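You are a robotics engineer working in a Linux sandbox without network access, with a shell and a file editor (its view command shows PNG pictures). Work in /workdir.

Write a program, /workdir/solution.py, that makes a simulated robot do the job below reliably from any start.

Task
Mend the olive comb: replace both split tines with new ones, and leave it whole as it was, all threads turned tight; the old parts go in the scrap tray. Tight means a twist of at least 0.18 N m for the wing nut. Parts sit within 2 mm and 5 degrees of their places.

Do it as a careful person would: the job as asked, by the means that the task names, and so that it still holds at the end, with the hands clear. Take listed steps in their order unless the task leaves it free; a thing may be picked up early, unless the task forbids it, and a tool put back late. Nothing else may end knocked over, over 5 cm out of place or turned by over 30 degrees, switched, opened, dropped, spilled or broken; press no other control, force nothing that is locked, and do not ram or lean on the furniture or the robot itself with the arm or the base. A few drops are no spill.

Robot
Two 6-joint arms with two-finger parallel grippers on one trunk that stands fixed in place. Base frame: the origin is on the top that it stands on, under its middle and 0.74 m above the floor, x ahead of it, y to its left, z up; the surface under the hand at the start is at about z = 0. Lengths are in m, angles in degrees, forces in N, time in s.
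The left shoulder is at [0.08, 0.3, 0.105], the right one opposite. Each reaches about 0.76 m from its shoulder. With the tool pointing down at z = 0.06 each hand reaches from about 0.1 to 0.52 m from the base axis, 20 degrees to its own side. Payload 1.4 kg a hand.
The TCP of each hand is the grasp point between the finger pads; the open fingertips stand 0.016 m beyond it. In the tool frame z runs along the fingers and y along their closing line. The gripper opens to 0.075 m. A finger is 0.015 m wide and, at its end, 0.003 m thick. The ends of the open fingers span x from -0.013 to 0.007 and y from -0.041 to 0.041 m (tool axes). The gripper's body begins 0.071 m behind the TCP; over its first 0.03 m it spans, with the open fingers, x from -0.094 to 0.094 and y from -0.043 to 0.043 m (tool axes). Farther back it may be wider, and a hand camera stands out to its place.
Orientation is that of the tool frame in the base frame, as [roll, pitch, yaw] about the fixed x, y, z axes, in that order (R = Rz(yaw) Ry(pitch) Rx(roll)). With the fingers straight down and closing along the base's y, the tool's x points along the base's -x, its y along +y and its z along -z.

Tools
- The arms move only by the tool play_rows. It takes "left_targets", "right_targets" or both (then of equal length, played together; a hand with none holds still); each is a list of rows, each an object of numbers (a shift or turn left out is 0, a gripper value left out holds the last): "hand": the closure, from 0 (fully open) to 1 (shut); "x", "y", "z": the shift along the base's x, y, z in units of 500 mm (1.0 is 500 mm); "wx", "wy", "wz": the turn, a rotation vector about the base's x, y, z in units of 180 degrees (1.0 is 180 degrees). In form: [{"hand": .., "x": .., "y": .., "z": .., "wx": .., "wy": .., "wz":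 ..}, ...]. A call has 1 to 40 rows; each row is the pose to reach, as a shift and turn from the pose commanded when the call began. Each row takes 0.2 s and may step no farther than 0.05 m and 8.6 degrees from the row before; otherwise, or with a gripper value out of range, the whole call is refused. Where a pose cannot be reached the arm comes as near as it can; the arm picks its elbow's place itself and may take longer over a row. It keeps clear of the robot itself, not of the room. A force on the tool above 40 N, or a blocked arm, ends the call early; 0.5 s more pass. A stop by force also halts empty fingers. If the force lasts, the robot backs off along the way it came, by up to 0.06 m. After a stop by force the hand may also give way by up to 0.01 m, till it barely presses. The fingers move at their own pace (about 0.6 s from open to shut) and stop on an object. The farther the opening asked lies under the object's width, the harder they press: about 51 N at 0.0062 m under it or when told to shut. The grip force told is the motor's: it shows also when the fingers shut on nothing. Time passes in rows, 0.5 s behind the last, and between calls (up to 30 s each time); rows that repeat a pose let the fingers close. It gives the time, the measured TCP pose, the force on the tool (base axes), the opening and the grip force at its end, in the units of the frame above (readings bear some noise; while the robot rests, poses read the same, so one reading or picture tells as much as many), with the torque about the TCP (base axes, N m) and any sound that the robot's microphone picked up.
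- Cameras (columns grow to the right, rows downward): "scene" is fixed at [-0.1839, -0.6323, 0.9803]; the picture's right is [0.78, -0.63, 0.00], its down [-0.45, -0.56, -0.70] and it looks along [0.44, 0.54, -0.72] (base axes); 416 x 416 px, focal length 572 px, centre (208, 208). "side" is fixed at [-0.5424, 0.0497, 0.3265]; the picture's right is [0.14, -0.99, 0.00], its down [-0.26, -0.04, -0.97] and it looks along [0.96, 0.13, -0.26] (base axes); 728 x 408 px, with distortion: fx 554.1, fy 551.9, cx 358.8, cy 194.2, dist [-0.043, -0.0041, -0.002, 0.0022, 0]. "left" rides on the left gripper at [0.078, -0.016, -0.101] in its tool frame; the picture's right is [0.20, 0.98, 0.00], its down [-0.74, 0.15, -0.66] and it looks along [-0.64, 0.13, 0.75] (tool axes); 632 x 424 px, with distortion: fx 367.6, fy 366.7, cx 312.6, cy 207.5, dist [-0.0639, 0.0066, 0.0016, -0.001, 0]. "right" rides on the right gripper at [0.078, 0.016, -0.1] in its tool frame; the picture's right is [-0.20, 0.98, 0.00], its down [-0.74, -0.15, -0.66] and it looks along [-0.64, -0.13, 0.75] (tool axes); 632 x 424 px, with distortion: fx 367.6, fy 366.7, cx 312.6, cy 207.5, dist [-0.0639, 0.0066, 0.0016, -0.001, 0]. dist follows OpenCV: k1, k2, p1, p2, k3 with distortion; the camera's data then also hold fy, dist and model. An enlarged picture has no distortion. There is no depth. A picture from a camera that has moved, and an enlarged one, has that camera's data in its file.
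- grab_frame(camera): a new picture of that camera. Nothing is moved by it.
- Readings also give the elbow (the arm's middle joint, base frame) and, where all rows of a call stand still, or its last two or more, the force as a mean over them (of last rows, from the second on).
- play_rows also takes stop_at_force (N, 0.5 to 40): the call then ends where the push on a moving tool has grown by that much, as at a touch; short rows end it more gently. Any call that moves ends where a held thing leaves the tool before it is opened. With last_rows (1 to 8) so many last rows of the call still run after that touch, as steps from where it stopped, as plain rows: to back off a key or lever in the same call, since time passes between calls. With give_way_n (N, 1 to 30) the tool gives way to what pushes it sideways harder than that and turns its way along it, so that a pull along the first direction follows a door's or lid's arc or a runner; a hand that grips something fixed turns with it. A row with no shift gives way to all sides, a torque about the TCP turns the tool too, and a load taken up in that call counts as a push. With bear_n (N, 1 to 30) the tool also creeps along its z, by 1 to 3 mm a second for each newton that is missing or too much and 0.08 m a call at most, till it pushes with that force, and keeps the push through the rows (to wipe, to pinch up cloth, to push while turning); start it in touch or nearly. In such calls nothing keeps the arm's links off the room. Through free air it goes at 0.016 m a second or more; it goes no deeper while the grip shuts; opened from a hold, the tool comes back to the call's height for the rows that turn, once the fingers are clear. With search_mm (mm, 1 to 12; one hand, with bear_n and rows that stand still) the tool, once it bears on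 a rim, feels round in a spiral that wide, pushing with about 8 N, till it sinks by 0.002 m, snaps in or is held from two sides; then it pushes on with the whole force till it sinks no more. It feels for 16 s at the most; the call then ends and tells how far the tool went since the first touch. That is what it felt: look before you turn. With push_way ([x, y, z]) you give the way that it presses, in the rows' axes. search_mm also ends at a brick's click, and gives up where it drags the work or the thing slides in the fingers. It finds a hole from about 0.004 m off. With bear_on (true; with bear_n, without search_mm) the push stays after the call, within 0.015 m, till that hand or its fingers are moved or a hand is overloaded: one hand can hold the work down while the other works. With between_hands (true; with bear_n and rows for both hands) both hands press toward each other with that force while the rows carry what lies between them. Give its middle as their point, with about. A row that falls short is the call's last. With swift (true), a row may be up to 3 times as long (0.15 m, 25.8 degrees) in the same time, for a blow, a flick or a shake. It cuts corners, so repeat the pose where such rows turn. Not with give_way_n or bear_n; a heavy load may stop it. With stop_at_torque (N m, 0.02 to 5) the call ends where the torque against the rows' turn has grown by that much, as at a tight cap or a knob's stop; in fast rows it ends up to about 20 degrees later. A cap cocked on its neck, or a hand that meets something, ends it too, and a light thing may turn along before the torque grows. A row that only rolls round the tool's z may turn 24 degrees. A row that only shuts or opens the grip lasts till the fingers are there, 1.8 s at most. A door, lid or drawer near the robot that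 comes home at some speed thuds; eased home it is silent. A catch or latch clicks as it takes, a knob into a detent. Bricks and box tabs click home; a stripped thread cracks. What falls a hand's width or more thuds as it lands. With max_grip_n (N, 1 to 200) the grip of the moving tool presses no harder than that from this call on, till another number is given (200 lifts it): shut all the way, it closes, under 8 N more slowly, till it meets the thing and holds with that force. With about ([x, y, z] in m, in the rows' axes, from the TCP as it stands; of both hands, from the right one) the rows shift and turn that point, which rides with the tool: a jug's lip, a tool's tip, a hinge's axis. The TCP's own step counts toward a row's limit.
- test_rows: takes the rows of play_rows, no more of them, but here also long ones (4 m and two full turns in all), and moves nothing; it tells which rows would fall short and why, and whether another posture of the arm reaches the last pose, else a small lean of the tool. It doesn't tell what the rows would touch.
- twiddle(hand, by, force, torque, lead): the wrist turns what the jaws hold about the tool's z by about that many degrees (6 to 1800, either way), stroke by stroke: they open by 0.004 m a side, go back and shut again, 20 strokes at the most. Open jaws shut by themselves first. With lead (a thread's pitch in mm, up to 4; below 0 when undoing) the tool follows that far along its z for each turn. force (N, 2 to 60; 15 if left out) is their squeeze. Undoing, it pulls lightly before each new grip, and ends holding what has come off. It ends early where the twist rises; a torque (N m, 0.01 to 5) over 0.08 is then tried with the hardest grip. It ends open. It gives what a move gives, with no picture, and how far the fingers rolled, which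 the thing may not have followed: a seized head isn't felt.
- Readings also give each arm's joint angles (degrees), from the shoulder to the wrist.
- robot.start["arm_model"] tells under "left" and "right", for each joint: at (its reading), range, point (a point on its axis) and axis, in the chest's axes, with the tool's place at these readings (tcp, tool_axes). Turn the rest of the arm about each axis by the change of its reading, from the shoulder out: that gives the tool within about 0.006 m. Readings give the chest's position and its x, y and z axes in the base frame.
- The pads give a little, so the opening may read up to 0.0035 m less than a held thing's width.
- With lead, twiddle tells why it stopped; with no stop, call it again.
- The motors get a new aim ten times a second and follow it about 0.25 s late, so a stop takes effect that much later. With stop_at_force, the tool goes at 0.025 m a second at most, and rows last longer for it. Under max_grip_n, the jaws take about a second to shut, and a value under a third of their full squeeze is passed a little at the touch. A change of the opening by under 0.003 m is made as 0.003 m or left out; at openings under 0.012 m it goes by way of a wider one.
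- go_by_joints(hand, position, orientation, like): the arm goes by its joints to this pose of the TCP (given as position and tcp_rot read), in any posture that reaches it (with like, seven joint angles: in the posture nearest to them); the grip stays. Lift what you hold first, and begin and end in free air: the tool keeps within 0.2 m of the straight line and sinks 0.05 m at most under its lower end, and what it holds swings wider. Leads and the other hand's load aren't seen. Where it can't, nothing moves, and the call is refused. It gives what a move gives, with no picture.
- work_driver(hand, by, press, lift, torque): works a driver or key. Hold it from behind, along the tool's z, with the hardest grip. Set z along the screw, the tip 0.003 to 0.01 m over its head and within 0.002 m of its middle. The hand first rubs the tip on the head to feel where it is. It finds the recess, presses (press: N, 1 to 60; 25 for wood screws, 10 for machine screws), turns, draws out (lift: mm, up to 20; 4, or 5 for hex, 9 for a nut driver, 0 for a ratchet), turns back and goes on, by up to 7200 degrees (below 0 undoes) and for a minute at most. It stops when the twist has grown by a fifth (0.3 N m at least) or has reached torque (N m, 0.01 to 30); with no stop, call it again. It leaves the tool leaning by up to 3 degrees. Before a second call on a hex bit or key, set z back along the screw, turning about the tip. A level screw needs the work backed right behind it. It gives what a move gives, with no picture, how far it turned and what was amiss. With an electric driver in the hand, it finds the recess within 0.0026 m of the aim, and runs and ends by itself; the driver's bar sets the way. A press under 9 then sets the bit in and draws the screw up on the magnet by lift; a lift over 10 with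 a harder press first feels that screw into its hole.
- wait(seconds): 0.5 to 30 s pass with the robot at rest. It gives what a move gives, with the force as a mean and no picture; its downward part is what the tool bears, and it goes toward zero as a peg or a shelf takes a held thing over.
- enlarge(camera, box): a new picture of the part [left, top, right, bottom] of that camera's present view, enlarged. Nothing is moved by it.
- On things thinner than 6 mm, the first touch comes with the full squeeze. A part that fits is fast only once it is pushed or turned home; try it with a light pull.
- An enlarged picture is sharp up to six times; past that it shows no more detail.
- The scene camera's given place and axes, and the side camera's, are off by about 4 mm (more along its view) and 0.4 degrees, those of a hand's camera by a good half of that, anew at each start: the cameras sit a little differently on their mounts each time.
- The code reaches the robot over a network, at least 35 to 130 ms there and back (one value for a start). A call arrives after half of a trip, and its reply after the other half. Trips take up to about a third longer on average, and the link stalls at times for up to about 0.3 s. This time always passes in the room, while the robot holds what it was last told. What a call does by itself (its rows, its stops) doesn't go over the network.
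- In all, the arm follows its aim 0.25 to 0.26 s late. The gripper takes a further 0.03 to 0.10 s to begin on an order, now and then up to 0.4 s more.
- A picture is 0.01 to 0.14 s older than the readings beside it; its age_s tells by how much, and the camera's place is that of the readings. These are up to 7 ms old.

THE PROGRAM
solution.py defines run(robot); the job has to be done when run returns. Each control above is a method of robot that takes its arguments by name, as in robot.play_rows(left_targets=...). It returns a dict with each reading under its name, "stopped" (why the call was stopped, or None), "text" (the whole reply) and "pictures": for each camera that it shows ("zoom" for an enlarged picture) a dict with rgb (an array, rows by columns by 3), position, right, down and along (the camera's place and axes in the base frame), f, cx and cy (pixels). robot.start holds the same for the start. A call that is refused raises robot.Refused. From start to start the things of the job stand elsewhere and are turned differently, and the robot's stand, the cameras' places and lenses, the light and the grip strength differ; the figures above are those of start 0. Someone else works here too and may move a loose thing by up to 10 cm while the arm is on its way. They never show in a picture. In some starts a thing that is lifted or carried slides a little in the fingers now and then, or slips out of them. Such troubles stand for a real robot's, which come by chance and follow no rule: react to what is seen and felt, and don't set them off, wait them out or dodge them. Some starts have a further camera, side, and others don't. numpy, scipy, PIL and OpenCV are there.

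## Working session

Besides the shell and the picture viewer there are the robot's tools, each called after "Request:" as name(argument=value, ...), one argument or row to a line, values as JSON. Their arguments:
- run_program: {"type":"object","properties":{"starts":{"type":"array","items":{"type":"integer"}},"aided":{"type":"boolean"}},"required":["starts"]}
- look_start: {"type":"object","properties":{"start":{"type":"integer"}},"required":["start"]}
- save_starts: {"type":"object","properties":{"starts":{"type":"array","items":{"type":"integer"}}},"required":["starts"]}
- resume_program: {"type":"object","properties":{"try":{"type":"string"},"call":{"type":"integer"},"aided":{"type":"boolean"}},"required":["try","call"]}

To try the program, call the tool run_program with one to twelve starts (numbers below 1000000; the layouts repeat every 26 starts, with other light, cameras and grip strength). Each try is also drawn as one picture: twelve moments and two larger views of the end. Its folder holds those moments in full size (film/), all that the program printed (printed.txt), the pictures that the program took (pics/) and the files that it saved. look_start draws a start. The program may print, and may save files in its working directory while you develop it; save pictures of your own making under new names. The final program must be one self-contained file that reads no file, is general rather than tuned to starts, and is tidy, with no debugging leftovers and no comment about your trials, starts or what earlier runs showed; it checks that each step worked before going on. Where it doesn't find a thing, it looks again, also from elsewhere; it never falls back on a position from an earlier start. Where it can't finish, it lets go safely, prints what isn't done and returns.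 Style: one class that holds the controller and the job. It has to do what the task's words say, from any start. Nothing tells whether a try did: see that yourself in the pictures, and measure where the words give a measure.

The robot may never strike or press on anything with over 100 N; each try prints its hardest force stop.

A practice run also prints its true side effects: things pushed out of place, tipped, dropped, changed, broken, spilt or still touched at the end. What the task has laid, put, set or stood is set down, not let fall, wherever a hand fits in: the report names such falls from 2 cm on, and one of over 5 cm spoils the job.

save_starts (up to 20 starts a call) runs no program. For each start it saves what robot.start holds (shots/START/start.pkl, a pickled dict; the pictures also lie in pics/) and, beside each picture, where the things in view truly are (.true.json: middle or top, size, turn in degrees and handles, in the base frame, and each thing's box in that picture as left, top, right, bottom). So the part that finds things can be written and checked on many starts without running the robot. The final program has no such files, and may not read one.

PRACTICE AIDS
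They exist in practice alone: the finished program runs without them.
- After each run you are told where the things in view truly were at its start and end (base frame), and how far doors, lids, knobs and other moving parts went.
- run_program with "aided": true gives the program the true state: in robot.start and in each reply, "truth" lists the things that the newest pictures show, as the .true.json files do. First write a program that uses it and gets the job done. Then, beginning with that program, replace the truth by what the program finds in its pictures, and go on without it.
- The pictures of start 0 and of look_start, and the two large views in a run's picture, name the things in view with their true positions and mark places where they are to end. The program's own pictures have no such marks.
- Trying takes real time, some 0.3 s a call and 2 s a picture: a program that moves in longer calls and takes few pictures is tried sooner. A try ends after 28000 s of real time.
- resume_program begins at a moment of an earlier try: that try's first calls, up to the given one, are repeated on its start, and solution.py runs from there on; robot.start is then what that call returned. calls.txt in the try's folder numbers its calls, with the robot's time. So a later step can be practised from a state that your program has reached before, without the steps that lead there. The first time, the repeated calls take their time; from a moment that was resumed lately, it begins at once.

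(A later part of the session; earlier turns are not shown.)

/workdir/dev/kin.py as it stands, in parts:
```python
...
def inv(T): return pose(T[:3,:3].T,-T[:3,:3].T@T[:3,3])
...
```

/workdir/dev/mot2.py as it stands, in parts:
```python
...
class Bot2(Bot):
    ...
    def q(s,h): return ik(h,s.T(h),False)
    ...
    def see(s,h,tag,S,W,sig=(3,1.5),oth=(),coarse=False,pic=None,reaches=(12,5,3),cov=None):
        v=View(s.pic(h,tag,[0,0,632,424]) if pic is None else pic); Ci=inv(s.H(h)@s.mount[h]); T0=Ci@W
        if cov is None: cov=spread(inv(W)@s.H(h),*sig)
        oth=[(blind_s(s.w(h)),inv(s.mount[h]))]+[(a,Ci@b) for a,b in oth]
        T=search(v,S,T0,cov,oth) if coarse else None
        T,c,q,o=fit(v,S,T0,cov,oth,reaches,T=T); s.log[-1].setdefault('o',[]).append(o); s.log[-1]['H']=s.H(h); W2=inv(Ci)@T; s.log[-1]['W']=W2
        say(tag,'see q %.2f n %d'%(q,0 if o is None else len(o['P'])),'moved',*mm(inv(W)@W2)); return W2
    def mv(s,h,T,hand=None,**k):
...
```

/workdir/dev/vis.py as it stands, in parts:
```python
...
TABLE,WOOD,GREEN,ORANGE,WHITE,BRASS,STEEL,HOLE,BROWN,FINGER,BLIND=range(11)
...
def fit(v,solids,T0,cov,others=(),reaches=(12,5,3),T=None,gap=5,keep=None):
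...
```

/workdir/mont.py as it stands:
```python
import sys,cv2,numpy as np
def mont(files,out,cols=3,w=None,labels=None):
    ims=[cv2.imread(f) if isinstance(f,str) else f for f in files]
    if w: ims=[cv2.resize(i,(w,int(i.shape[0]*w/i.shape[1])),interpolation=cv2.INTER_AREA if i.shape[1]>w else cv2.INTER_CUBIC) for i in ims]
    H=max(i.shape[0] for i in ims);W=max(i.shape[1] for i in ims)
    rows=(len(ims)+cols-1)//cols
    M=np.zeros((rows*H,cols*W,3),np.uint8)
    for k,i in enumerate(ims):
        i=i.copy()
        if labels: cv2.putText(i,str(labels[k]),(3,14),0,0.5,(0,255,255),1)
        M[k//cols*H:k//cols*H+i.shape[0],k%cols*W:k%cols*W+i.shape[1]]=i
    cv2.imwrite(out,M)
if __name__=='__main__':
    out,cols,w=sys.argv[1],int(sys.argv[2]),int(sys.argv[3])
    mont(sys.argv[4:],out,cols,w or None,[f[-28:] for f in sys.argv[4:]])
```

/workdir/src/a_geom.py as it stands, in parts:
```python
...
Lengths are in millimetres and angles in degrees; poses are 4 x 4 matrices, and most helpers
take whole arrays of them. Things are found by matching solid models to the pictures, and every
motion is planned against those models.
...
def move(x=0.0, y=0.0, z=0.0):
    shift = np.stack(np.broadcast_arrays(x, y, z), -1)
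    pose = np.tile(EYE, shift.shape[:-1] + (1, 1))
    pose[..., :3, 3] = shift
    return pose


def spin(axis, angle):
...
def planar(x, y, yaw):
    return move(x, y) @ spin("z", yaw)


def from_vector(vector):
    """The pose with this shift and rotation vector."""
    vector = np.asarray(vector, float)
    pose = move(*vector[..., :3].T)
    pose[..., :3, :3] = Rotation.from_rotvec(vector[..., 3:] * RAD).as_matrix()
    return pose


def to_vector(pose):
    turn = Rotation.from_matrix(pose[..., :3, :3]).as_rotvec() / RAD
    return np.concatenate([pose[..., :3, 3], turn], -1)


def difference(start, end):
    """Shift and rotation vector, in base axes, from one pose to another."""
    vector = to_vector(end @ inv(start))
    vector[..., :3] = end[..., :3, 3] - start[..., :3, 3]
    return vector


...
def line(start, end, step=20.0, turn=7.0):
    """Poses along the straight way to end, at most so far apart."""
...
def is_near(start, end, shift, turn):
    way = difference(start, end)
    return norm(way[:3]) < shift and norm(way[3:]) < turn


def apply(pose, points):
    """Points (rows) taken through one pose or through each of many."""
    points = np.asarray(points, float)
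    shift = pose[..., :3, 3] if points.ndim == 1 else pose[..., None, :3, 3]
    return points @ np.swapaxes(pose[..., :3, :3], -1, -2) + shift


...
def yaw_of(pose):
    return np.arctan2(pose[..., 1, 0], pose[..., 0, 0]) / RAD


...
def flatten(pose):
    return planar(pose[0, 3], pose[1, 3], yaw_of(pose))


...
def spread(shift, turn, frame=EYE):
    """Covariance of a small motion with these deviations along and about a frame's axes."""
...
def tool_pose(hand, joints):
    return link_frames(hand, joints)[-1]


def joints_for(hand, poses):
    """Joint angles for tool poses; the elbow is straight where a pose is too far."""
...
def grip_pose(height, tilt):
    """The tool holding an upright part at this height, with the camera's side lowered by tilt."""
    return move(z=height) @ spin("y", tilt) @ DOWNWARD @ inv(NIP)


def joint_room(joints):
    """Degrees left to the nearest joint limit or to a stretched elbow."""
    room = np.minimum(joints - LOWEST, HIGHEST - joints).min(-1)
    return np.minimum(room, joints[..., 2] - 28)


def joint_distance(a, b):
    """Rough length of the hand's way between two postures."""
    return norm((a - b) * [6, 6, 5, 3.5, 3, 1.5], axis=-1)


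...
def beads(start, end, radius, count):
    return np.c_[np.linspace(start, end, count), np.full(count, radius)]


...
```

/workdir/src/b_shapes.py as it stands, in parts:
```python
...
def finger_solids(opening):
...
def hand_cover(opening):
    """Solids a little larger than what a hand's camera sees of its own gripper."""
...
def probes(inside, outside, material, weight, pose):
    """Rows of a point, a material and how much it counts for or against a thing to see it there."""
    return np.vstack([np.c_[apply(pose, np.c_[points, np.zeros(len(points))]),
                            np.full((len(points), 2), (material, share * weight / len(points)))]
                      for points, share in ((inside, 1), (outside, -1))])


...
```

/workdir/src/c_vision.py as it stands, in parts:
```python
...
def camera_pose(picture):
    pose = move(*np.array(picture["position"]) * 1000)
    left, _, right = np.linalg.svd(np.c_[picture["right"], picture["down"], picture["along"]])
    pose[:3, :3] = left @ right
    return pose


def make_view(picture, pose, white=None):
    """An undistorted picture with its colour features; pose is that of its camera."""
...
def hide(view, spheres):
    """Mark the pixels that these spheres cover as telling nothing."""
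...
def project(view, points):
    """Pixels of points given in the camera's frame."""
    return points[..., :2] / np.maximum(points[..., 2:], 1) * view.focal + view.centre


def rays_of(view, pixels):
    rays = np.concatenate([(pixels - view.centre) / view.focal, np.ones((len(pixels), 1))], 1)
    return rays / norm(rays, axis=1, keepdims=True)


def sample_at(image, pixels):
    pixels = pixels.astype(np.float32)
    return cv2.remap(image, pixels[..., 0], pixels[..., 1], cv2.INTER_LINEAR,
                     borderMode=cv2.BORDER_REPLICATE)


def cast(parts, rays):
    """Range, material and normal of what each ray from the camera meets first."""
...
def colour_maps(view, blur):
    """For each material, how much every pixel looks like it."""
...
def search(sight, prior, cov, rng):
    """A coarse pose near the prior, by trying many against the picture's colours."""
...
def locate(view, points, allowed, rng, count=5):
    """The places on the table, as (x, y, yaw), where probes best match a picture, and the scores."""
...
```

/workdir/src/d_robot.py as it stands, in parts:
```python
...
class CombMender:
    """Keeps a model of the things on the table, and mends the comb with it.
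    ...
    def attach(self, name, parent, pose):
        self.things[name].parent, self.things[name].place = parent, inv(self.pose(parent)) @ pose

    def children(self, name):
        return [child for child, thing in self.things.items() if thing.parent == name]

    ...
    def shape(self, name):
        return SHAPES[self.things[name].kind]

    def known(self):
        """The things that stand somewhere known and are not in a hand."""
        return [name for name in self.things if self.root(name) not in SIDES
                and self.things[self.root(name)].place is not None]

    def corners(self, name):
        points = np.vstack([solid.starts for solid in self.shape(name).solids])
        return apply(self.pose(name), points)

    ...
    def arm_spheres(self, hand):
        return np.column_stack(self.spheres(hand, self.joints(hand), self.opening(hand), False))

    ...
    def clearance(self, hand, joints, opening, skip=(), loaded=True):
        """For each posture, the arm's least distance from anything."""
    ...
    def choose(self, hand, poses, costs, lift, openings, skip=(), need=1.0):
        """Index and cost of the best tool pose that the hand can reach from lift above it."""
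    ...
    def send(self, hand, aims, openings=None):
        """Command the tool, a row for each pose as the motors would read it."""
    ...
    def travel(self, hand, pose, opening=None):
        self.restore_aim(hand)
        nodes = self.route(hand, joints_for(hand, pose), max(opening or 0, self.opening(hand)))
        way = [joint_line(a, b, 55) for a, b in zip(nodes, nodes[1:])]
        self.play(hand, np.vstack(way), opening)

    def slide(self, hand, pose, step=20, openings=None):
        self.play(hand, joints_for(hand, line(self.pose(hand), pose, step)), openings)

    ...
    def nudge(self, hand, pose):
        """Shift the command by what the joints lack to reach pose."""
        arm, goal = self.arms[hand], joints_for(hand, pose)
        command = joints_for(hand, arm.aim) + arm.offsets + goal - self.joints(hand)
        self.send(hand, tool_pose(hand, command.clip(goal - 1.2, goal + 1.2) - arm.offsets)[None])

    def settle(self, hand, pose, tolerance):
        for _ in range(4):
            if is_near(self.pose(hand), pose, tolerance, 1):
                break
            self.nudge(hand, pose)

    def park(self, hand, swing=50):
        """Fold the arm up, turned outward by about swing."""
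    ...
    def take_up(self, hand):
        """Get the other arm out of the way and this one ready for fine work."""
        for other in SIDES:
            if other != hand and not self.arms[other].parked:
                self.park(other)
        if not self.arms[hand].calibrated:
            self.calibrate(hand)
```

View /workdir/v/a.png

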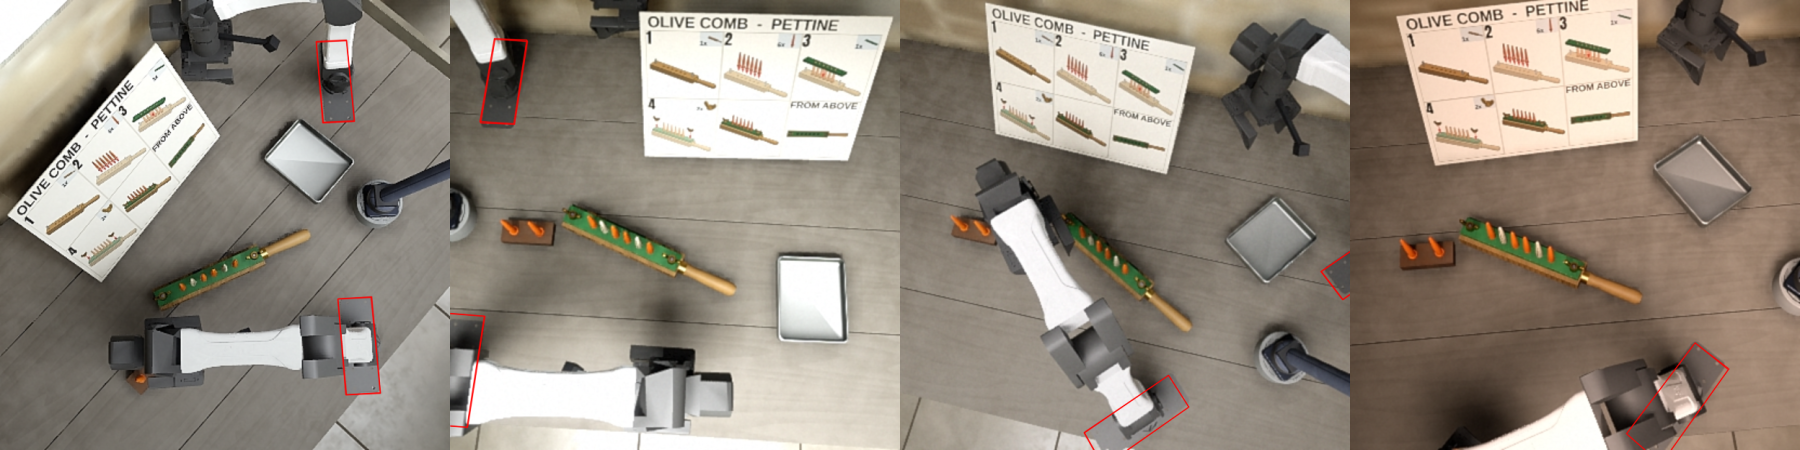

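```bash
cd /workdir && cat > src/e_sight.py <<'EOF'

    # ---- seeing

    def look(self, camera, middle=None, radius=0):
        """A view from a camera, enlarged on the ball of this radius round middle if one is given."""
        lens = self.lenses[camera]
        size = np.array(lens["rgb"].shape[1::-1])
        centre = half = size / 2
        if middle is not None:
            pose = self.pose(camera) @ self.arms[camera].mount if camera in SIDES else camera_pose(lens)
            seen = apply(inv(pose), middle)
            scale = lens["f"] / max(seen[2], 30)
            half = half * np.clip(radius * scale / half[1], 1 / 6, 1)
            centre = np.clip(seen[:2] * scale + [lens["cx"], lens["cy"]], half, size - half)
        box = np.rint(np.r_[centre - half, centre + half]).astype(int).tolist()
        picture = self.robot.enlarge(camera=camera, box=box)["pictures"]["zoom"]
        view = make_view(picture, camera_pose(picture), self.whites.get(camera))
        view.camera, view.cover, self.whites[camera] = camera, [], view.white
        if camera in SIDES:
            arm = self.arms[camera]
            view.pose = self.pose(camera) @ arm.mount
            view.cover = [(hand_cover(self.opening(camera)), inv(arm.mount))]
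        hide(view, np.vstack([POLE] + [self.arm_spheres(hand) for hand in SIDES if hand != camera]))
        self.keep(view)  # DEV
        return view

    def look_at(self, camera, name, pose=None):
        points = np.vstack([self.corners(part) for part in self.family(name)])
        if pose is not None:
            points = apply(pose @ inv(self.pose(name)), points)
        middle = (points.min(0) + points.max(0)) / 2
        return self.look(camera, middle, 1.1 * norm(points - middle, axis=1).max() + 12)

    def match(self, view, name, prior, cov, coarse=False):
        """Fit a thing with all that it carries to a view; the pose found is in the base frame."""
        to_camera, family, origin = inv(view.pose), self.family(name), inv(self.pose(name))
        model = [(self.shape(part).solids, origin @ self.pose(part)) for part in family]
        around = self.known() + self.children(view.camera)
        others = [(self.shape(other).solids, to_camera @ self.pose(other)) for other in around
                  if other not in family and other != "tray"]
        sight, prior = (view, model, others + view.cover), to_camera @ prior
        start = search(sight, prior, cov, self.rng) if coarse else None
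        found = fit([sight], prior, cov, start, (20, 10, 5, 3))
        self.note("match", view.camera, name, "q %.2f n %d" % (found.quality, found.count), to_vector(inv(prior) @ found.pose).round(1), coarse)  # DEV
        found.seen, found.pose = found.pose, view.pose @ found.pose
        found.good = found.quality > 0.48 and found.count >= 30
        return found

    def standing_spread(self, view, pose, shift, turn):
        """How unsure the pose of a thing on the table is, as this camera would see it."""
        cov = spread((shift, shift, 0.5), (0.3, 0.3, turn))
        if view.camera in SIDES:
            errors = (1.5, 0.6) if self.arms[view.camera].calibrated else (6, 2.5)
            cov = cov + spread(*errors, inv(pose) @ self.pose(view.camera))
        return cov

    def spot(self, view, name):
        """Search a whole view for a thing that stands on the table."""
        thing = self.things[name]
        before, thing.place = thing.place, EYE
        points = np.vstack([np.c_[apply(self.pose(part), self.shape(part).probes[:, :3]),
                                  self.shape(part).probes[:, 3:]] for part in self.family(name)])
        total, thing.place = points[:, 4].clip(0).sum(), None

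        def allowed(places):
            x, y, yaw = places.T
            good = (x > -80) & (np.hypot(x, y) < 1000)
            if name == "leaflet":
                return good & (y * np.cos(yaw * RAD) > (x + 100) * np.sin(yaw * RAD))
            return good & (self.gaps(np.c_[x, y, 0 * x + 10][:, None], np.zeros(1)) > 0)

        best = None
        for merit, place in locate(view, points, allowed, self.rng, 2):
            self.note("spot", view.camera, name, "%.2f" % (merit / total), place.round())  # DEV
            if best or merit < total * (0.5 if name in ("leaflet", "tray") else 0.25):
                break
            pose = thing.place = planar(*place)
            close = view if view.camera in SIDES else self.look_at(view.camera, name)
            found = self.match(close, name, pose, self.standing_spread(close, pose, 6, 4))
            best = found if found.good else None
        thing.place = before
        return best

    def find(self, *names):
        """Find things anywhere on the table, swinging the arms aside and about as need be."""
        missing = list(names)
        for swing in (None, 50, 15, -25, 80, -55):
            for hand in SIDES if swing is not None else ():
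                self.park(hand, swing)
            for camera in sorted(self.lenses, key=lambda camera: camera in SIDES):
                view = self.look(camera)
                for name in list(missing):
                    found = self.spot(view, name)
                    if found:
                        self.things[name].place = flatten(found.pose)
                        missing.remove(name)
                if not missing:
                    return
        raise RuntimeError(f"cannot find the {' or the '.join(missing)}")

    def see(self, hand, name):
        """Correct a standing thing's place by the hand's camera; look farther if it is not there."""
        prior = flatten(self.pose(name)) @ self.rest(name)
        view = self.look_at(hand, name)
        found = self.match(view, name, prior, self.standing_spread(view, prior, 4, 3))
        if not found.good:
            found = self.match(view, name, prior, self.standing_spread(view, prior, 15, 12), True)
        if not found.good:
            found = self.spot(self.look(hand), name)
        if not found:
            self.lose(name)
        self.things[name].place = found.pose
        return view

    def rest(self, name):
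        return EYE

    def lose(self, name):
        self.lost.add(name)
        raise RuntimeError(f"the {name} is not where it was")

    def see_held(self, hand):
        """Measure how the part in the hand sits in the fingers."""
        name, = self.children(hand)
        view, pose = self.look_at(hand, name), self.pose(name)
        nip = inv(self.things[name].place) @ NIP
        twist = 8 if self.things[name].kind == "nut" else 1
        for slip, coarse in ((1, False), (4, True)):
            cov = spread((1.5 * slip, 0.5, 1.5 * slip), (1, 2 * slip, twist), nip)
            found = self.match(view, name, pose, cov, coarse)
            if found.good:
                return self.attach(name, hand, found.pose)
        raise RuntimeError(f"cannot make out the {name} in the hand")

    def see_nut(self, view, name, turn=10):
        """Measure the direction of a nut's wings and its height on its stud."""
        pose = self.pose(name)
        cov = spread((0.3, 0.3, 1), (0.3, 0.3, turn))
        found = self.match(view, name, pose, cov)
        if not found.good:
            tries = [self.match(view, name, pose @ spin("z", yaw), cov) for yaw in range(30, 180, 30)]
            found = max(tries, key=lambda found: found.quality)
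        if not found.good:
            self.lose(name)
        old, new = self.things[name].place, inv(self.pose("comb")) @ found.pose
        height = np.clip(0.7 * old[2, 3] + 0.3 * new[2, 3], NUT_SEAT, STUD_TOP)
        self.things[name].place = move(old[0, 3], 0, height) @ spin("z", yaw_of(new))

    def weigh_tines(self, view):
        """Add to each tine in the comb how orange its visible points look."""
        parts = [(self.shape(part).solids, inv(view.pose) @ self.pose(part))
                 for part in self.family("comb")] + view.cover
        orange = colour_maps(view, 1.5)[ORANGE]
        for name in self.children("comb"):
            if self.things[name].kind == "tine":
                seen = apply(inv(view.pose) @ self.pose(name), beads((0, 0, 35), (0, 0, 80), 0, 12)[:, :3])
                pixels = project(view, seen)
                reach, _, _ = cast(parts, rays_of(view, pixels))
                shown = ((np.abs(reach - norm(seen, axis=1)) < 12) & (pixels > 0).all(1)
                         & (pixels < view.size - 1).all(1))
                self.orange.setdefault(name, []).extend(sample_at(orange, pixels[None])[0][shown])

    def viewpoint(self, hand, target, avoid=()):
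        """A free tool pose from which the hand's camera sees target, unlike the postures to avoid."""
        for farthest in (300, 450, 650):
            heading, slope, away, roll = self.rng.uniform(
                [0, 28, 190, -25], [360, 62, farthest, 25], (2500, 4)).T
            poses = (move(*target) @ spin("z", heading) @ spin("x", -90 - slope) @ move(z=-away)
                     @ spin("z", roll) @ spin("x", -8) @ inv(self.arms[hand].mount))
            joints = joints_for(hand, poses)
            costs = joint_distance(joints, self.joints(hand)) / 100
            if len(avoid):
                unlike = norm((joints[:, None] - avoid) * [1, 1, 1, 1, 1.5, 0.6], axis=2).min(1)
                costs = costs - np.minimum(unlike, 70) / 10
            costs = costs + np.maximum(125 - poses[:, 2, 3], 0)
            index, _ = self.choose(hand, poses, costs, 0, [WIDEST], need=30)
            if index is not None:
                return poses[index]
        raise RuntimeError(f"the {hand} camera cannot be brought to look")

    def calibrate(self, hand):
        """Find how the camera sits on the hand, and the joints' offsets, from views of the comb."""
        arm, fingers, views = self.arms[hand], [], []
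        mount = Record(pose=inv(arm.given_mount),
                       cov=spread((2.3, 2.3, 4.5), 0.25, arm.given_mount))
        for opening in (75, 45, 20, 60, 30) * 3:
            target = apply(self.pose("comb"), [0, 0, 40])
            self.travel(hand, self.viewpoint(hand, target, [view.joints for view in views]), opening)
            if len(fingers) < 4:
                close = self.look(hand, apply(self.pose(hand), [-5, 0, 5]), 42)
                fingers.append((close, [(finger_solids(self.opening(hand)), EYE)], ()))
                found = fit(fingers, mount.pose, mount.cov, reaches=(40, 25, 15, 8, 5, 3))
                self.note("fingers q %.2f" % found.quality, to_vector(mount.pose @ arm.given_mount).round(1), to_vector(found.pose @ arm.given_mount).round(2))  # DEV
                seat, arm.mount = found, inv(found.pose)
            view = self.look(hand)
            found = self.spot(view, "comb")
            if not found:
                self.find("comb")
                views = []
                continue
            found = self.match(view, "comb", found.pose, spread(10, 5))
            self.things["comb"].place = found.pose
            self.weigh_tines(view)
            found.joints = self.joints(hand) - arm.offsets
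            views.append(found)
            while not self.solve_offsets(hand, views, seat) and len(views) > 1:
                del views[0]
            if len(views) == 5:
                arm.calibrated = True
                return
        raise RuntimeError(f"cannot calibrate the {hand} arm")

    def solve_offsets(self, hand, views, seat):
        """Fit the offsets and the camera's seat to the views; tells whether they agree."""
        arm, anchor = self.arms[hand], flatten(self.pose("comb"))
        joints, seen = (np.array([getattr(view, key) for view in views]) for key in ("joints", "seen"))
        play = [spread(0.7, 0.25, inv(view.seen) @ seat.pose) for view in views]
        weights = inv(np.linalg.cholesky([view.cov + cov for view, cov in zip(views, play)]))

        def unpack(x):
            return x[:6], inv(seat.pose @ from_vector(x[6:12])), anchor @ planar(*x[12:])

        def misses(x):
            offsets, mount, comb = unpack(x)
            errors = to_vector(inv(tool_pose(hand, joints + offsets) @ mount @ seen) @ comb)
            return np.r_[(weights @ errors[..., None]).ravel(), x[:6] / [0.5, 1.5, 1.5, 2, 2, 2],
                         np.linalg.solve(np.linalg.cholesky(seat.cov), x[6:12]), x[12:] / 100]

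        solved = least_squares(misses, np.r_[arm.offsets, np.zeros(9)], loss="soft_l1", f_scale=2)
        self.note("offsets", len(views), solved.x.round(2), "cost %.1f" % solved.cost, np.abs(solved.fun).max().round(1))  # DEV
        arm.offsets, arm.mount, self.things["comb"].place = unpack(solved.x)
        return np.abs(solved.fun).max() < 7
EOF
cat > src/f_job.py <<'EOF'

    # ---- carrying

    def table_spots(self, name):
        """Poses and costs for laying a part on a free bit of table, near the comb."""
        standing = [other for other in self.children(None) if other != name]
        marks = [self.corners(other)[:, :2] for other in standing if other != "leaflet"]
        marks += [apply(self.pose("leaflet"), [(-210, -97, 0), (210, -97, 0)])[:, :2],
                  [(0, 0), (60, 300), (60, -300)]]
        table = Delaunay(np.vstack(marks))
        comb = self.pose("comb")[:2, 3]
        x, y, yaw = self.rng.uniform([80, comb[1] - 400, -180], [520, comb[1] + 400, 180], (1500, 3)).T
        poses = planar(x, y, yaw) @ self.rest(name)
        rim = self.shape(name).spheres
        rim = rim[::len(rim) // 40 + 1]
        points = apply(poses, rim[:, :3])
        inside = np.all([table.find_simplex(points[..., :2] + shift) >= 0
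                         for shift in ((20, 0), (-20, 0), (0, 20), (0, -20))], (0, 2))
        gaps = self.gaps(points, rim[:, 3] + 20, [name]) + 20
        good = inside & (gaps > 25)
        costs = norm(poses[:, :2, 3] - comb, axis=1) / 150 + (60 - gaps) / 8
        return poses[good], costs[good]

    def tray_spots(self, name):
        """Poses and costs for a tine that lies in the tray, or slants with its peg on the floor."""
        x, y, yaw, slant, roll = self.rng.uniform([-28, -42, 0, 0, 0], [28, 42, 360, 35, 360], (9000, 5)).T
        poses = planar(x, y, yaw) @ spin("y", 90 - slant) @ move(z=-40) @ spin("z", roll)
        spheres = np.array([(0, 0, 3, 4), (0, 0, 16, 8.5), (0, 0, 90, 2.5)])
        points = apply(poses, spheres[:, :3])
        poses[:, 2, 3] += TRAY_FLOOR + 2 - (points[..., 2] - spheres[:, 3]).min(1)
        spare = ([54, 69] - np.abs(points[..., :2])).min((1, 2))
        good = (spare > 3) & (np.abs(poses[:, 2, 1]) < 0.55)
        costs = slant / 12 + 15 / (spare + 1) + 4 * np.abs(poses[:, 2, 1])
        return flatten(self.pose("tray")) @ poses[good], costs[good]

    def comb_spots(self, name, x, z):
        turns = HANDLING[self.things[name].kind].turns
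        return flatten(self.pose("comb")) @ move(x, 0, z) @ turns, np.zeros(len(turns))

    def lift_for(self, name, base):
        """How far above its place on base a part is brought or taken away."""
        if base in (None, "tray"):
            return 45
        return {"bar": 84, "nut": NUT_LIFT}.get(self.things[name].kind, 66)

    def plan_carry(self, name, base, spots, hands=SIDES, grips=None):
        """The hand and grip with which a part can be both taken and put on one of the spots."""
        thing = self.things[name]
        handling, best = HANDLING[thing.kind], Record(cost=np.inf)
        openings = handling.opening, np.mean(handling.widths)
        starts = self.level(name) @ handling.turns
        for hand in hands:
            for rank, grip in enumerate(grips or handling.grips):
                cost = rank * 0.15 + (0 if self.arms[hand].calibrated else 5)
                takes = starts @ grip
                askew = np.where(np.abs(takes[:, 2, 1]) < 0.15, 0, np.inf)
                index, more = self.choose(hand, takes, askew, self.lift_for(name, thing.parent),
                                          openings, [name])
                if cost + more < best.cost:
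                    cost += more + self.choose(hand, spots[0] @ grip, spots[1],
                                               self.lift_for(name, base), openings, [name])[1]
                    if cost < best.cost:
                        best = Record(cost=cost, hand=hand, grip=handling.turns[index] @ grip, rank=rank)
        return best if np.isfinite(best.cost) else None

    def level(self, name):
        """A standing thing's pose without the small lean and height that the arm's errors lend it."""
        root = self.root(name)
        return flatten(self.pose(root)) @ self.rest(root) @ inv(self.pose(root)) @ self.pose(name)

    def approach(self, hand, base, place, lift, opening=None):
        """Bring the tool, or the part that it holds, over its place on base, by sight."""
        for turn in range(5):
            held = self.children(hand)
            target = self.pose(base) @ place @ (inv(self.things[held[0]].place) if held else EYE)
            above = move(z=lift) @ target
            if joint_room(joints_for(hand, np.array([target, above]))).min() < 0:
                break
            if turn and is_near(self.pose(hand), above, 6, 4):
                return target
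            self.travel(hand, above, opening)
            if held:
                self.see_held(hand)
            if base:
                self.see(hand, self.root(base))
        raise RuntimeError(f"the {hand} hand cannot get into place")

    def close_on(self, hand, name):
        self.grip(hand, 0)
        least, most = HANDLING[self.things[name].kind].widths
        self.note("closed on", name, self.opening(hand))  # DEV
        if not least < self.opening(hand) < most:
            raise RuntimeError(f"the fingers did not close rightly on the {name}")

    def pick(self, name, base, spots, hands=SIDES, grips=None):
        """Take a part so that it can go on one of the spots; gives the hand that holds it."""
        thing = self.things[name]
        if thing.parent in SIDES:
            return thing.parent
        plan = self.plan_carry(name, base, spots, hands, grips)
        if not plan:
            raise RuntimeError(f"no way to carry the {name}")
        hand, lift = plan.hand, self.lift_for(name, thing.parent)
        self.note("pick", name, hand, "cost %.1f rank %d" % (plan.cost, plan.rank))  # DEV
        self.take_up(hand)
        target = self.approach(hand, name, plan.grip, lift, HANDLING[thing.kind].opening)
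        self.slide(hand, target)
        self.settle(hand, target, 1)
        self.close_on(hand, name)
        self.attach(name, hand, self.pose(name))
        self.slide(hand, move(z=lift) @ target, 14)
        self.close_on(hand, name)
        return hand

    def bring(self, hand, base, spots):
        """Bring the part held over the best of the spots; gives that spot's place on base."""
        name, = self.children(hand)
        handling, lift = HANDLING[self.things[name].kind], self.lift_for(name, base)
        index, _ = self.choose(hand, spots[0] @ inv(self.things[name].place), spots[1], lift,
                               (handling.opening, self.opening(hand)))
        if index is None:
            raise RuntimeError(f"no way to put the {name} in place")
        place = inv(self.level(base) if base else EYE) @ spots[0][index]
        self.approach(hand, base, place, lift)
        return place

    def tool_for(self, hand, pose):
        """The tool's pose with the part that it holds at pose."""
        name, = self.children(hand)
        return pose @ inv(self.things[name].place)

    def release(self, hand, base, place):
        name, = self.children(hand)
        lift = self.lift_for(name, base)
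        way = joints_for(hand, line(self.pose(hand), move(z=lift) @ self.pose(hand)))
        self.play(hand, self.joints(hand)[None])
        self.grip(hand, HANDLING[self.things[name].kind].opening)
        self.things[name].parent, self.things[name].place = base, place
        self.play(hand, way)

    def lay_down(self, hand, base, spots):
        place = self.bring(hand, base, spots)
        self.slide(hand, move(z=-2.5) @ self.tool_for(hand, self.pose(base) @ place), 12)
        self.release(hand, base, place)

    def insert(self, hand, place, depth):
        """Lower the part held into its place in the comb, which it enters depth above that."""
        name, = self.children(hand)
        for attempt in range(6):
            self.slide(hand, self.tool_for(hand, self.pose("comb") @ move(z=depth + 9) @ place), 14)
            self.see_held(hand)
            self.see(hand, "comb")
            aside = move(*(self.rng.normal(0, 0.35 * attempt, 2)))
            target = self.tool_for(hand, self.pose("comb") @ aside @ place)
            self.slide(hand, move(z=depth + 5) @ target, 4)
            self.nudge(hand, move(z=depth + 2) @ target)
            self.settle(hand, move(z=depth + 2) @ target, 0.7)
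            self.note("before entry", difference(self.pose(hand), move(z=depth + 2) @ target).round(1))  # DEV
            aim = self.arms[hand].aim
            self.send(hand, line(aim, move(z=-depth - 7) @ aim, 4))
            self.note("after entry", difference(self.pose(hand), target).round(1), self.state[hand + "_ft_force"])  # DEV
            if self.pose(hand)[2, 3] < target[2, 3] + 2.5:
                return self.release(hand, "comb", place)
        raise RuntimeError(f"the {name} does not go into its place")

    # ---- turning nuts

    def stroke_merits(self, hand, name, x, tilt, angles):
        """How well the hand can hold a nut on the stud at x with its wings in each direction."""
        heights = np.array([[NUT_SEAT], [STUD_TOP], [STUD_TOP + NUT_LIFT]])
        stud = flatten(self.pose("comb")) @ move(x)
        poses = move(*stud[:2, 3], heights) @ spin("z", angles) @ grip_pose(NUT_NIP, tilt)
        joints = joints_for(hand, poses)
        merits = np.minimum(joint_room(joints).min(0) - 2, 8)
        some = merits > 0
        if some.sum() * 6 >= 180:
            gaps = self.clearance(hand, joints[:, some].reshape(-1, 6), NUT_OPENING,
                                  [name, "bar", "comb"], False)
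            merits[some] = np.minimum(merits[some], gaps.reshape(3, -1).min(0) - 3)
        return merits

    def plan_strokes(self, name, x, hands=SIDES, tilts=(0, 8, 15, 22, 30)):
        """The hand, the tilt and the middle direction for half turns of a nut on the stud at x."""
        angles, best = np.arange(-180, 180, 6.0), None
        for hand in hands:
            for tilt in tilts:
                merits = self.stroke_merits(hand, name, x, tilt, angles)
                windows = np.array([np.roll(merits, k) for k in range(-16, 17)])
                worth = windows.min(0) + 0.05 * windows.mean(0) - tilt / 10
                worth += 3 * self.arms[hand].calibrated
                index = worth.argmax()
                if windows[:, index].min() > 0 and (not best or worth[index] > best.worth):
                    best = Record(hand=hand, tilt=tilt, middle=angles[index], worth=worth[index],
                                  least=windows[:, index].min(), grip=grip_pose(NUT_NIP, tilt))
        return best
EOF
cat > nu.py <<'EOF'
import pickle,json,time,sys
exec(''.join(open('/workdir/src/%s.py'%f).read() for f in('a_geom','b_shapes','c_vision','d_robot','e_sight','f_job')))
from mont import mont
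np.set_printoptions(precision=2,suppress=True,linewidth=200)
def paint(view,scale=1):
    im=cv2.resize(np.clip(view.image[...,::-1],0,255).astype(np.uint8),None,fx=scale,fy=scale)
    for P,w in getattr(view,'marks',[]):
        for p,t in zip(((P+.5)*scale-.5)*16,w): cv2.circle(im,(int(p[0]),int(p[1])),14,(255,255,0) if t>.4 else (255,0,255),-1,cv2.LINE_AA,4)
    return im
def wire(im,view,solids,T,col=(0,0,255),scale=1):
    for s in solids:
        for a,b in zip(s.starts,s.ends): cv2.line(im,*[tuple((project(view,apply(inv(view.pose)@T,p))*scale).astype(int).tolist()) for p in(a,b)],col,1,cv2.LINE_AA)
def truth(s):
    t=json.load(open(f'/workdir/shots/{s}/pics/000_scene.true.json'))['things']; o={}
    P=lambda x:planar(x['centre'][0]*1000,x['centre'][1]*1000,x['yaw'])
    for x in t:
        if 'centre' in x:
            k={'keeper bar':'comb','scrap tray':'tray','leaflet':'leaflet'}.get(x['name'])
            if k: o[k]=P(x)
    o['block']=flatten(np.mean([P(x) for x in t if x['name']=='tine' and abs(x['centre'][2]-.054)<.002],0)); return o
def offline(s):
    m=CombMender(Record(start=pickle.load(open(f'/workdir/shots/{s}/start.pkl','rb')))); m.note=lambda *a:None
    for k,T in truth(s).items(): m.things[k].place=T
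    return m
EOF
cat > t6.py <<'EOF'
from nu import *
for s in (map(int,sys.argv[1:]) if sys.argv[1:] else range(26)):
    m=offline(s); o=[]; t0=time.time()
    for a in m.arms.values(): a.calibrated=True
    F=lambda p:'--' if not p else '%s%d:%.0f'%(p.hand[0],p.rank,p.cost)
    for n,x in zip(NUTS,STUD_PLACES):
        p=m.plan_strokes(n,x); o.append('--' if not p else '%s%d:%.0f'%(p.hand[0],p.tilt,p.least))
        if p: o.append(F(m.plan_carry(n,None,m.table_spots(n),[p.hand],[p.grip])))
    for n in NUTS: del m.things[n]
    o.append('| bar '+F(m.plan_carry('bar',None,m.table_spots('bar')))); del m.things['bar']
    o.append('| old')
    for n in ('tine 2','tine 5'): o.append(F(m.plan_carry(n,'tray',m.tray_spots(n))))
    o.append('| new')
    for n in ('tine 2','tine 5'): del m.things[n]
    for n in SPARES:
        for x in (-36,36): o.append(F(m.plan_carry(n,'comb',m.comb_spots(n,x,TINE_SEAT))))
    print(s,*o,'%.1fs'%(time.time()-t0),flush=True)
EOF
python3 t6.py
```

```text
0 l8:3 l0:9 -- | bar l0:14 | old l13:10 l13:10 | new l13:8 l13:8 l7:6 l7:6 8.7s
1 -- r22:3 r0:10 | bar l0:11 | old r7:10 r7:10 | new l2:8 l2:7 l2:7 l2:7 19.8s
2 -- -- | bar l3:18 | old r8:12 r13:9 | new l7:7 l7:7 l2:7 r7:6 10.9s
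3 l8:1 l0:9 -- | bar l0:11 | old l13:9 r13:9 | new l2:6 l2:6 l7:6 l2:6 13.5s
4 -- -- | bar l0:12 | old r13:9 r13:10 | new l2:6 l2:6 l2:6 l2:6 16.7s
5 l0:4 l0:8 -- | bar l0:10 | old r13:9 r13:9 | new l7:7 l7:7 l7:6 l7:6 10.8s
6 -- -- | bar r0:11 | old r7:16 r7:18 | new l2:6 l7:6 l2:6 l7:6 20.5s
7 l0:2 l0:8 -- | bar l0:13 | old l13:10 l3:11 | new l2:6 l2:7 l2:6 l2:7 11.7s
8 -- -- | bar -- | old l13:10 l13:10 | new l13:8 l13:8 l7:6 l7:6 8.8s
9 l8:3 l0:9 -- | bar l0:10 | old r13:9 r13:9 | new l13:8 l13:8 l7:6 l7:6 9.3s
10 -- -- | bar -- | old l13:10 l13:9 | new l13:8 l13:8 l7:6 l7:6 8.1s
11 -- l8:3 l0:8 | bar l0:10 | old r13:9 r13:9 | new l2:6 l2:6 l2:6 l2:6 19.6s
12 -- l22:1 l0:10 | bar -- | old l7:10 l13:9 | new l13:8 l13:8 l7:6 l7:6 7.4s
13 -- -- | bar l0:11 | old l13:10 l7:11 | new l13:9 l13:10 l7:7 l7:7 9.1s
14 -- -- | bar -- | old -- -- | new l2:6 l2:6 l2:6 l2:6 10.2s
15 -- r0:2 r0:8 | bar r0:11 | old l7:11 l7:12 | new r2:6 r2:6 r2:6 r2:6 18.2s
16 -- r8:2 r0:8 | bar r0:11 | old r7:10 r13:10 | new r2:6 r2:6 r2:6 r2:6 14.9s
17 l8:3 l0:8 -- | bar l0:10 | old r13:10 r13:9 | new l7:7 l7:7 l7:6 l7:6 8.5s
18 -- l0:1 l0:7 | bar l0:10 | old l2:12 r13:9 | new l7:12 l13:9 l7:9 l7:7 8.2s
19 r8:1 r0:9 l8:3 l0:8 | bar r0:13 | old r7:10 r13:10 | new l2:6 l2:6 l2:6 l2:6 18.1s
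20 -- l8:2 l0:9 | bar l0:10 | old r13:9 r13:9 | new l2:6 l2:6 l2:6 l2:6 16.1s
21 -- -- | bar l0:14 | old l3:11 l2:12 | new l2:7 l2:7 l2:7 l2:7 9.2s
22 l8:3 l0:8 -- | bar l0:10 | old r13:9 r13:9 | new l13:8 l13:8 l7:6 l7:6 9.6s
23 -- l8:3 l0:8 | bar r0:11 | old r13:9 r13:10 | new l2:6 l2:6 l2:6 l2:6 18.5s
24 -- -- | bar l0:10 | old l3:12 l7:12 | new l7:11 l7:10 l7:8 l7:7 8.0s
25 l8:1 l0:9 l22:1 l0:10 | bar l0:11 | old l7:10 r13:9 | new l7:9 l7:9 l7:6 l7:6 9.1s
```

```bash
cd /workdir && cat > t7.py <<'EOF'
from nu import *
np.set_printoptions(precision=0,linewidth=250)
m=offline(int(sys.argv[1])); hand=sys.argv[2]; angles=np.arange(-180,180,15.)
print(angles)
for n,x in zip(NUTS,STUD_PLACES):
  for tilt in (0,15,22):
    heights = np.array([[NUT_SEAT], [STUD_TOP], [STUD_TOP + NUT_LIFT]]); stud = flatten(m.pose("comb")) @ move(x)
    poses = move(*stud[:2, 3], heights) @ spin("z", angles) @ grip_pose(NUT_NIP, tilt); q=joints_for(hand,poses)
    r=np.minimum(q-LOWEST,HIGHEST-q).min(0)
    print(n,tilt,'r',norm(stud[:2,3]-[60,300*SIDES[hand]]).round(),'\n room',joint_room(q).min(0),'\n  jnt',r.argmin(1)+1.,'\n  gap',m.clearance(hand,q.reshape(-1,6),25,[n,'bar','comb'],False).reshape(3,-1).min(0))
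EOF
python3 t7.py 24 left
```

```text
[-180. -165. -150. -135. -120. -105.  -90.  -75.  -60.  -45.  -30.  -15.    0.   15.   30.   45.   60.   75.   90.  105.  120.  135.  150.  165.]
first nut 0 r 250.0 
 room [ 17.  17.  17.  17.  17.  17.  17.  17.  17.   3. -14. -31. -49. -61. -43. -25.  -8.   8.  17.  17.  17.  17.  17.  17.] 
  jnt [4. 4. 4. 4. 4. 4. 4. 4. 4. 6. 6. 6. 6. 6. 6. 6. 6. 6. 4. 4. 4. 4. 4. 4.] 
  gap [ 9. 13. 20. 26. 31. 34. 33. 29. 24. 17. 10.  9.  8.  6. -1. -2. -3.  7.  2. -2. -1.  3.  7.  9.]
first nut 15 r 250.0 
 room [ 31.  31.  30.  29.  26.  23.  19.  15.   7.  -8. -23. -38. -52. -62. -47. -33. -18.  -3.  13.  17.  20.  24.  27.  29.] 
  jnt [4. 4. 4. 4. 4. 4. 4. 4. 6. 6. 6. 6. 6. 6. 6. 6. 6. 6. 6. 4. 4. 4. 4. 4.] 
  gap [ 9.  4.  7. 14. 19. 22. 22. 16. 11.  3.  6. 10. 10.  8.  4.  4.  8. 14. 10.  6.  0.  6. 10. 10.]
first nut 22 r 250.0 
 room [ 37.  37.  36.  34.  30.  25.  19.  13.   2. -13. -27. -40. -53. -62. -49. -36. -23.  -8.   7.  15.  21.  26.  31.  35.] 
  jnt [4. 4. 4. 4. 4. 4. 4. 4. 6. 6. 6. 6. 6. 6. 6. 6. 6. 6. 6. 4. 4. 4. 4. 4.] 
  gap [ 9.  3.  0.  7. 12.  9. 15.  9.  4.  0.  6. 10. 11.  9.  6. 10. 15. 20. 17. 13.  7.  8. 11. 11.]
second nut 0 r 254.0 
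 room [ 17.  17.  17.  17.  17.  14.  -2. -18. -36. -54. -56. -38. -20.  -3.  13.  17.  17.  17.  17.  17.  17.  17.  17.  17.] 
  jnt [4. 4. 4. 4. 4. 6. 6. 6. 6. 6. 6. 6. 6. 6. 6. 4. 4. 4. 4. 4. 4. 4. 4. 4.] 
  gap [ 8.  6. -1. -2. -3.  7.  2. -2. -1.  3.  7.  9.  9. 13. 20. 26. 31. 34. 33. 29. 24. 17. 10.  9.]
second nut 15 r 254.0 
 room [ 28.  25.  22.  18.  14.   3. -12. -27. -42. -56. -58. -43. -29. -14.   2.  14.  18.  22.  25.  28.  30.  31.  31.  30.] 
  jnt [4. 4. 4. 4. 4. 6. 6. 6. 6. 6. 6. 6. 6. 6. 6. 4. 4. 4. 4. 4. 4. 4. 4. 4.] 
  gap [10.  8.  4.  4.  8. 14. 10.  6.  0.  6. 10. 10.  9.  4.  7. 14. 19. 22. 22. 16. 11.  3.  6. 10.]
second nut 22 r 254.0 
 room [ 33.  29.  23.  18.  12.  -2. -17. -31. -44. -57. -58. -45. -32. -19.  -4.  11.  17.  23.  28.  33.  36.  37.  38.  36.] 
  jnt [4. 4. 4. 4. 4. 6. 6. 6. 6. 6. 6. 6. 6. 6. 6. 4. 4. 4. 4. 4. 4. 4. 4. 4.] 
  gap [11.  9.  6. 10. 15. 20. 17. 13.  7.  8. 11. 11.  9.  3.  0.  7. 12.  9. 15.  9.  4.  0.  6. 10.]
```

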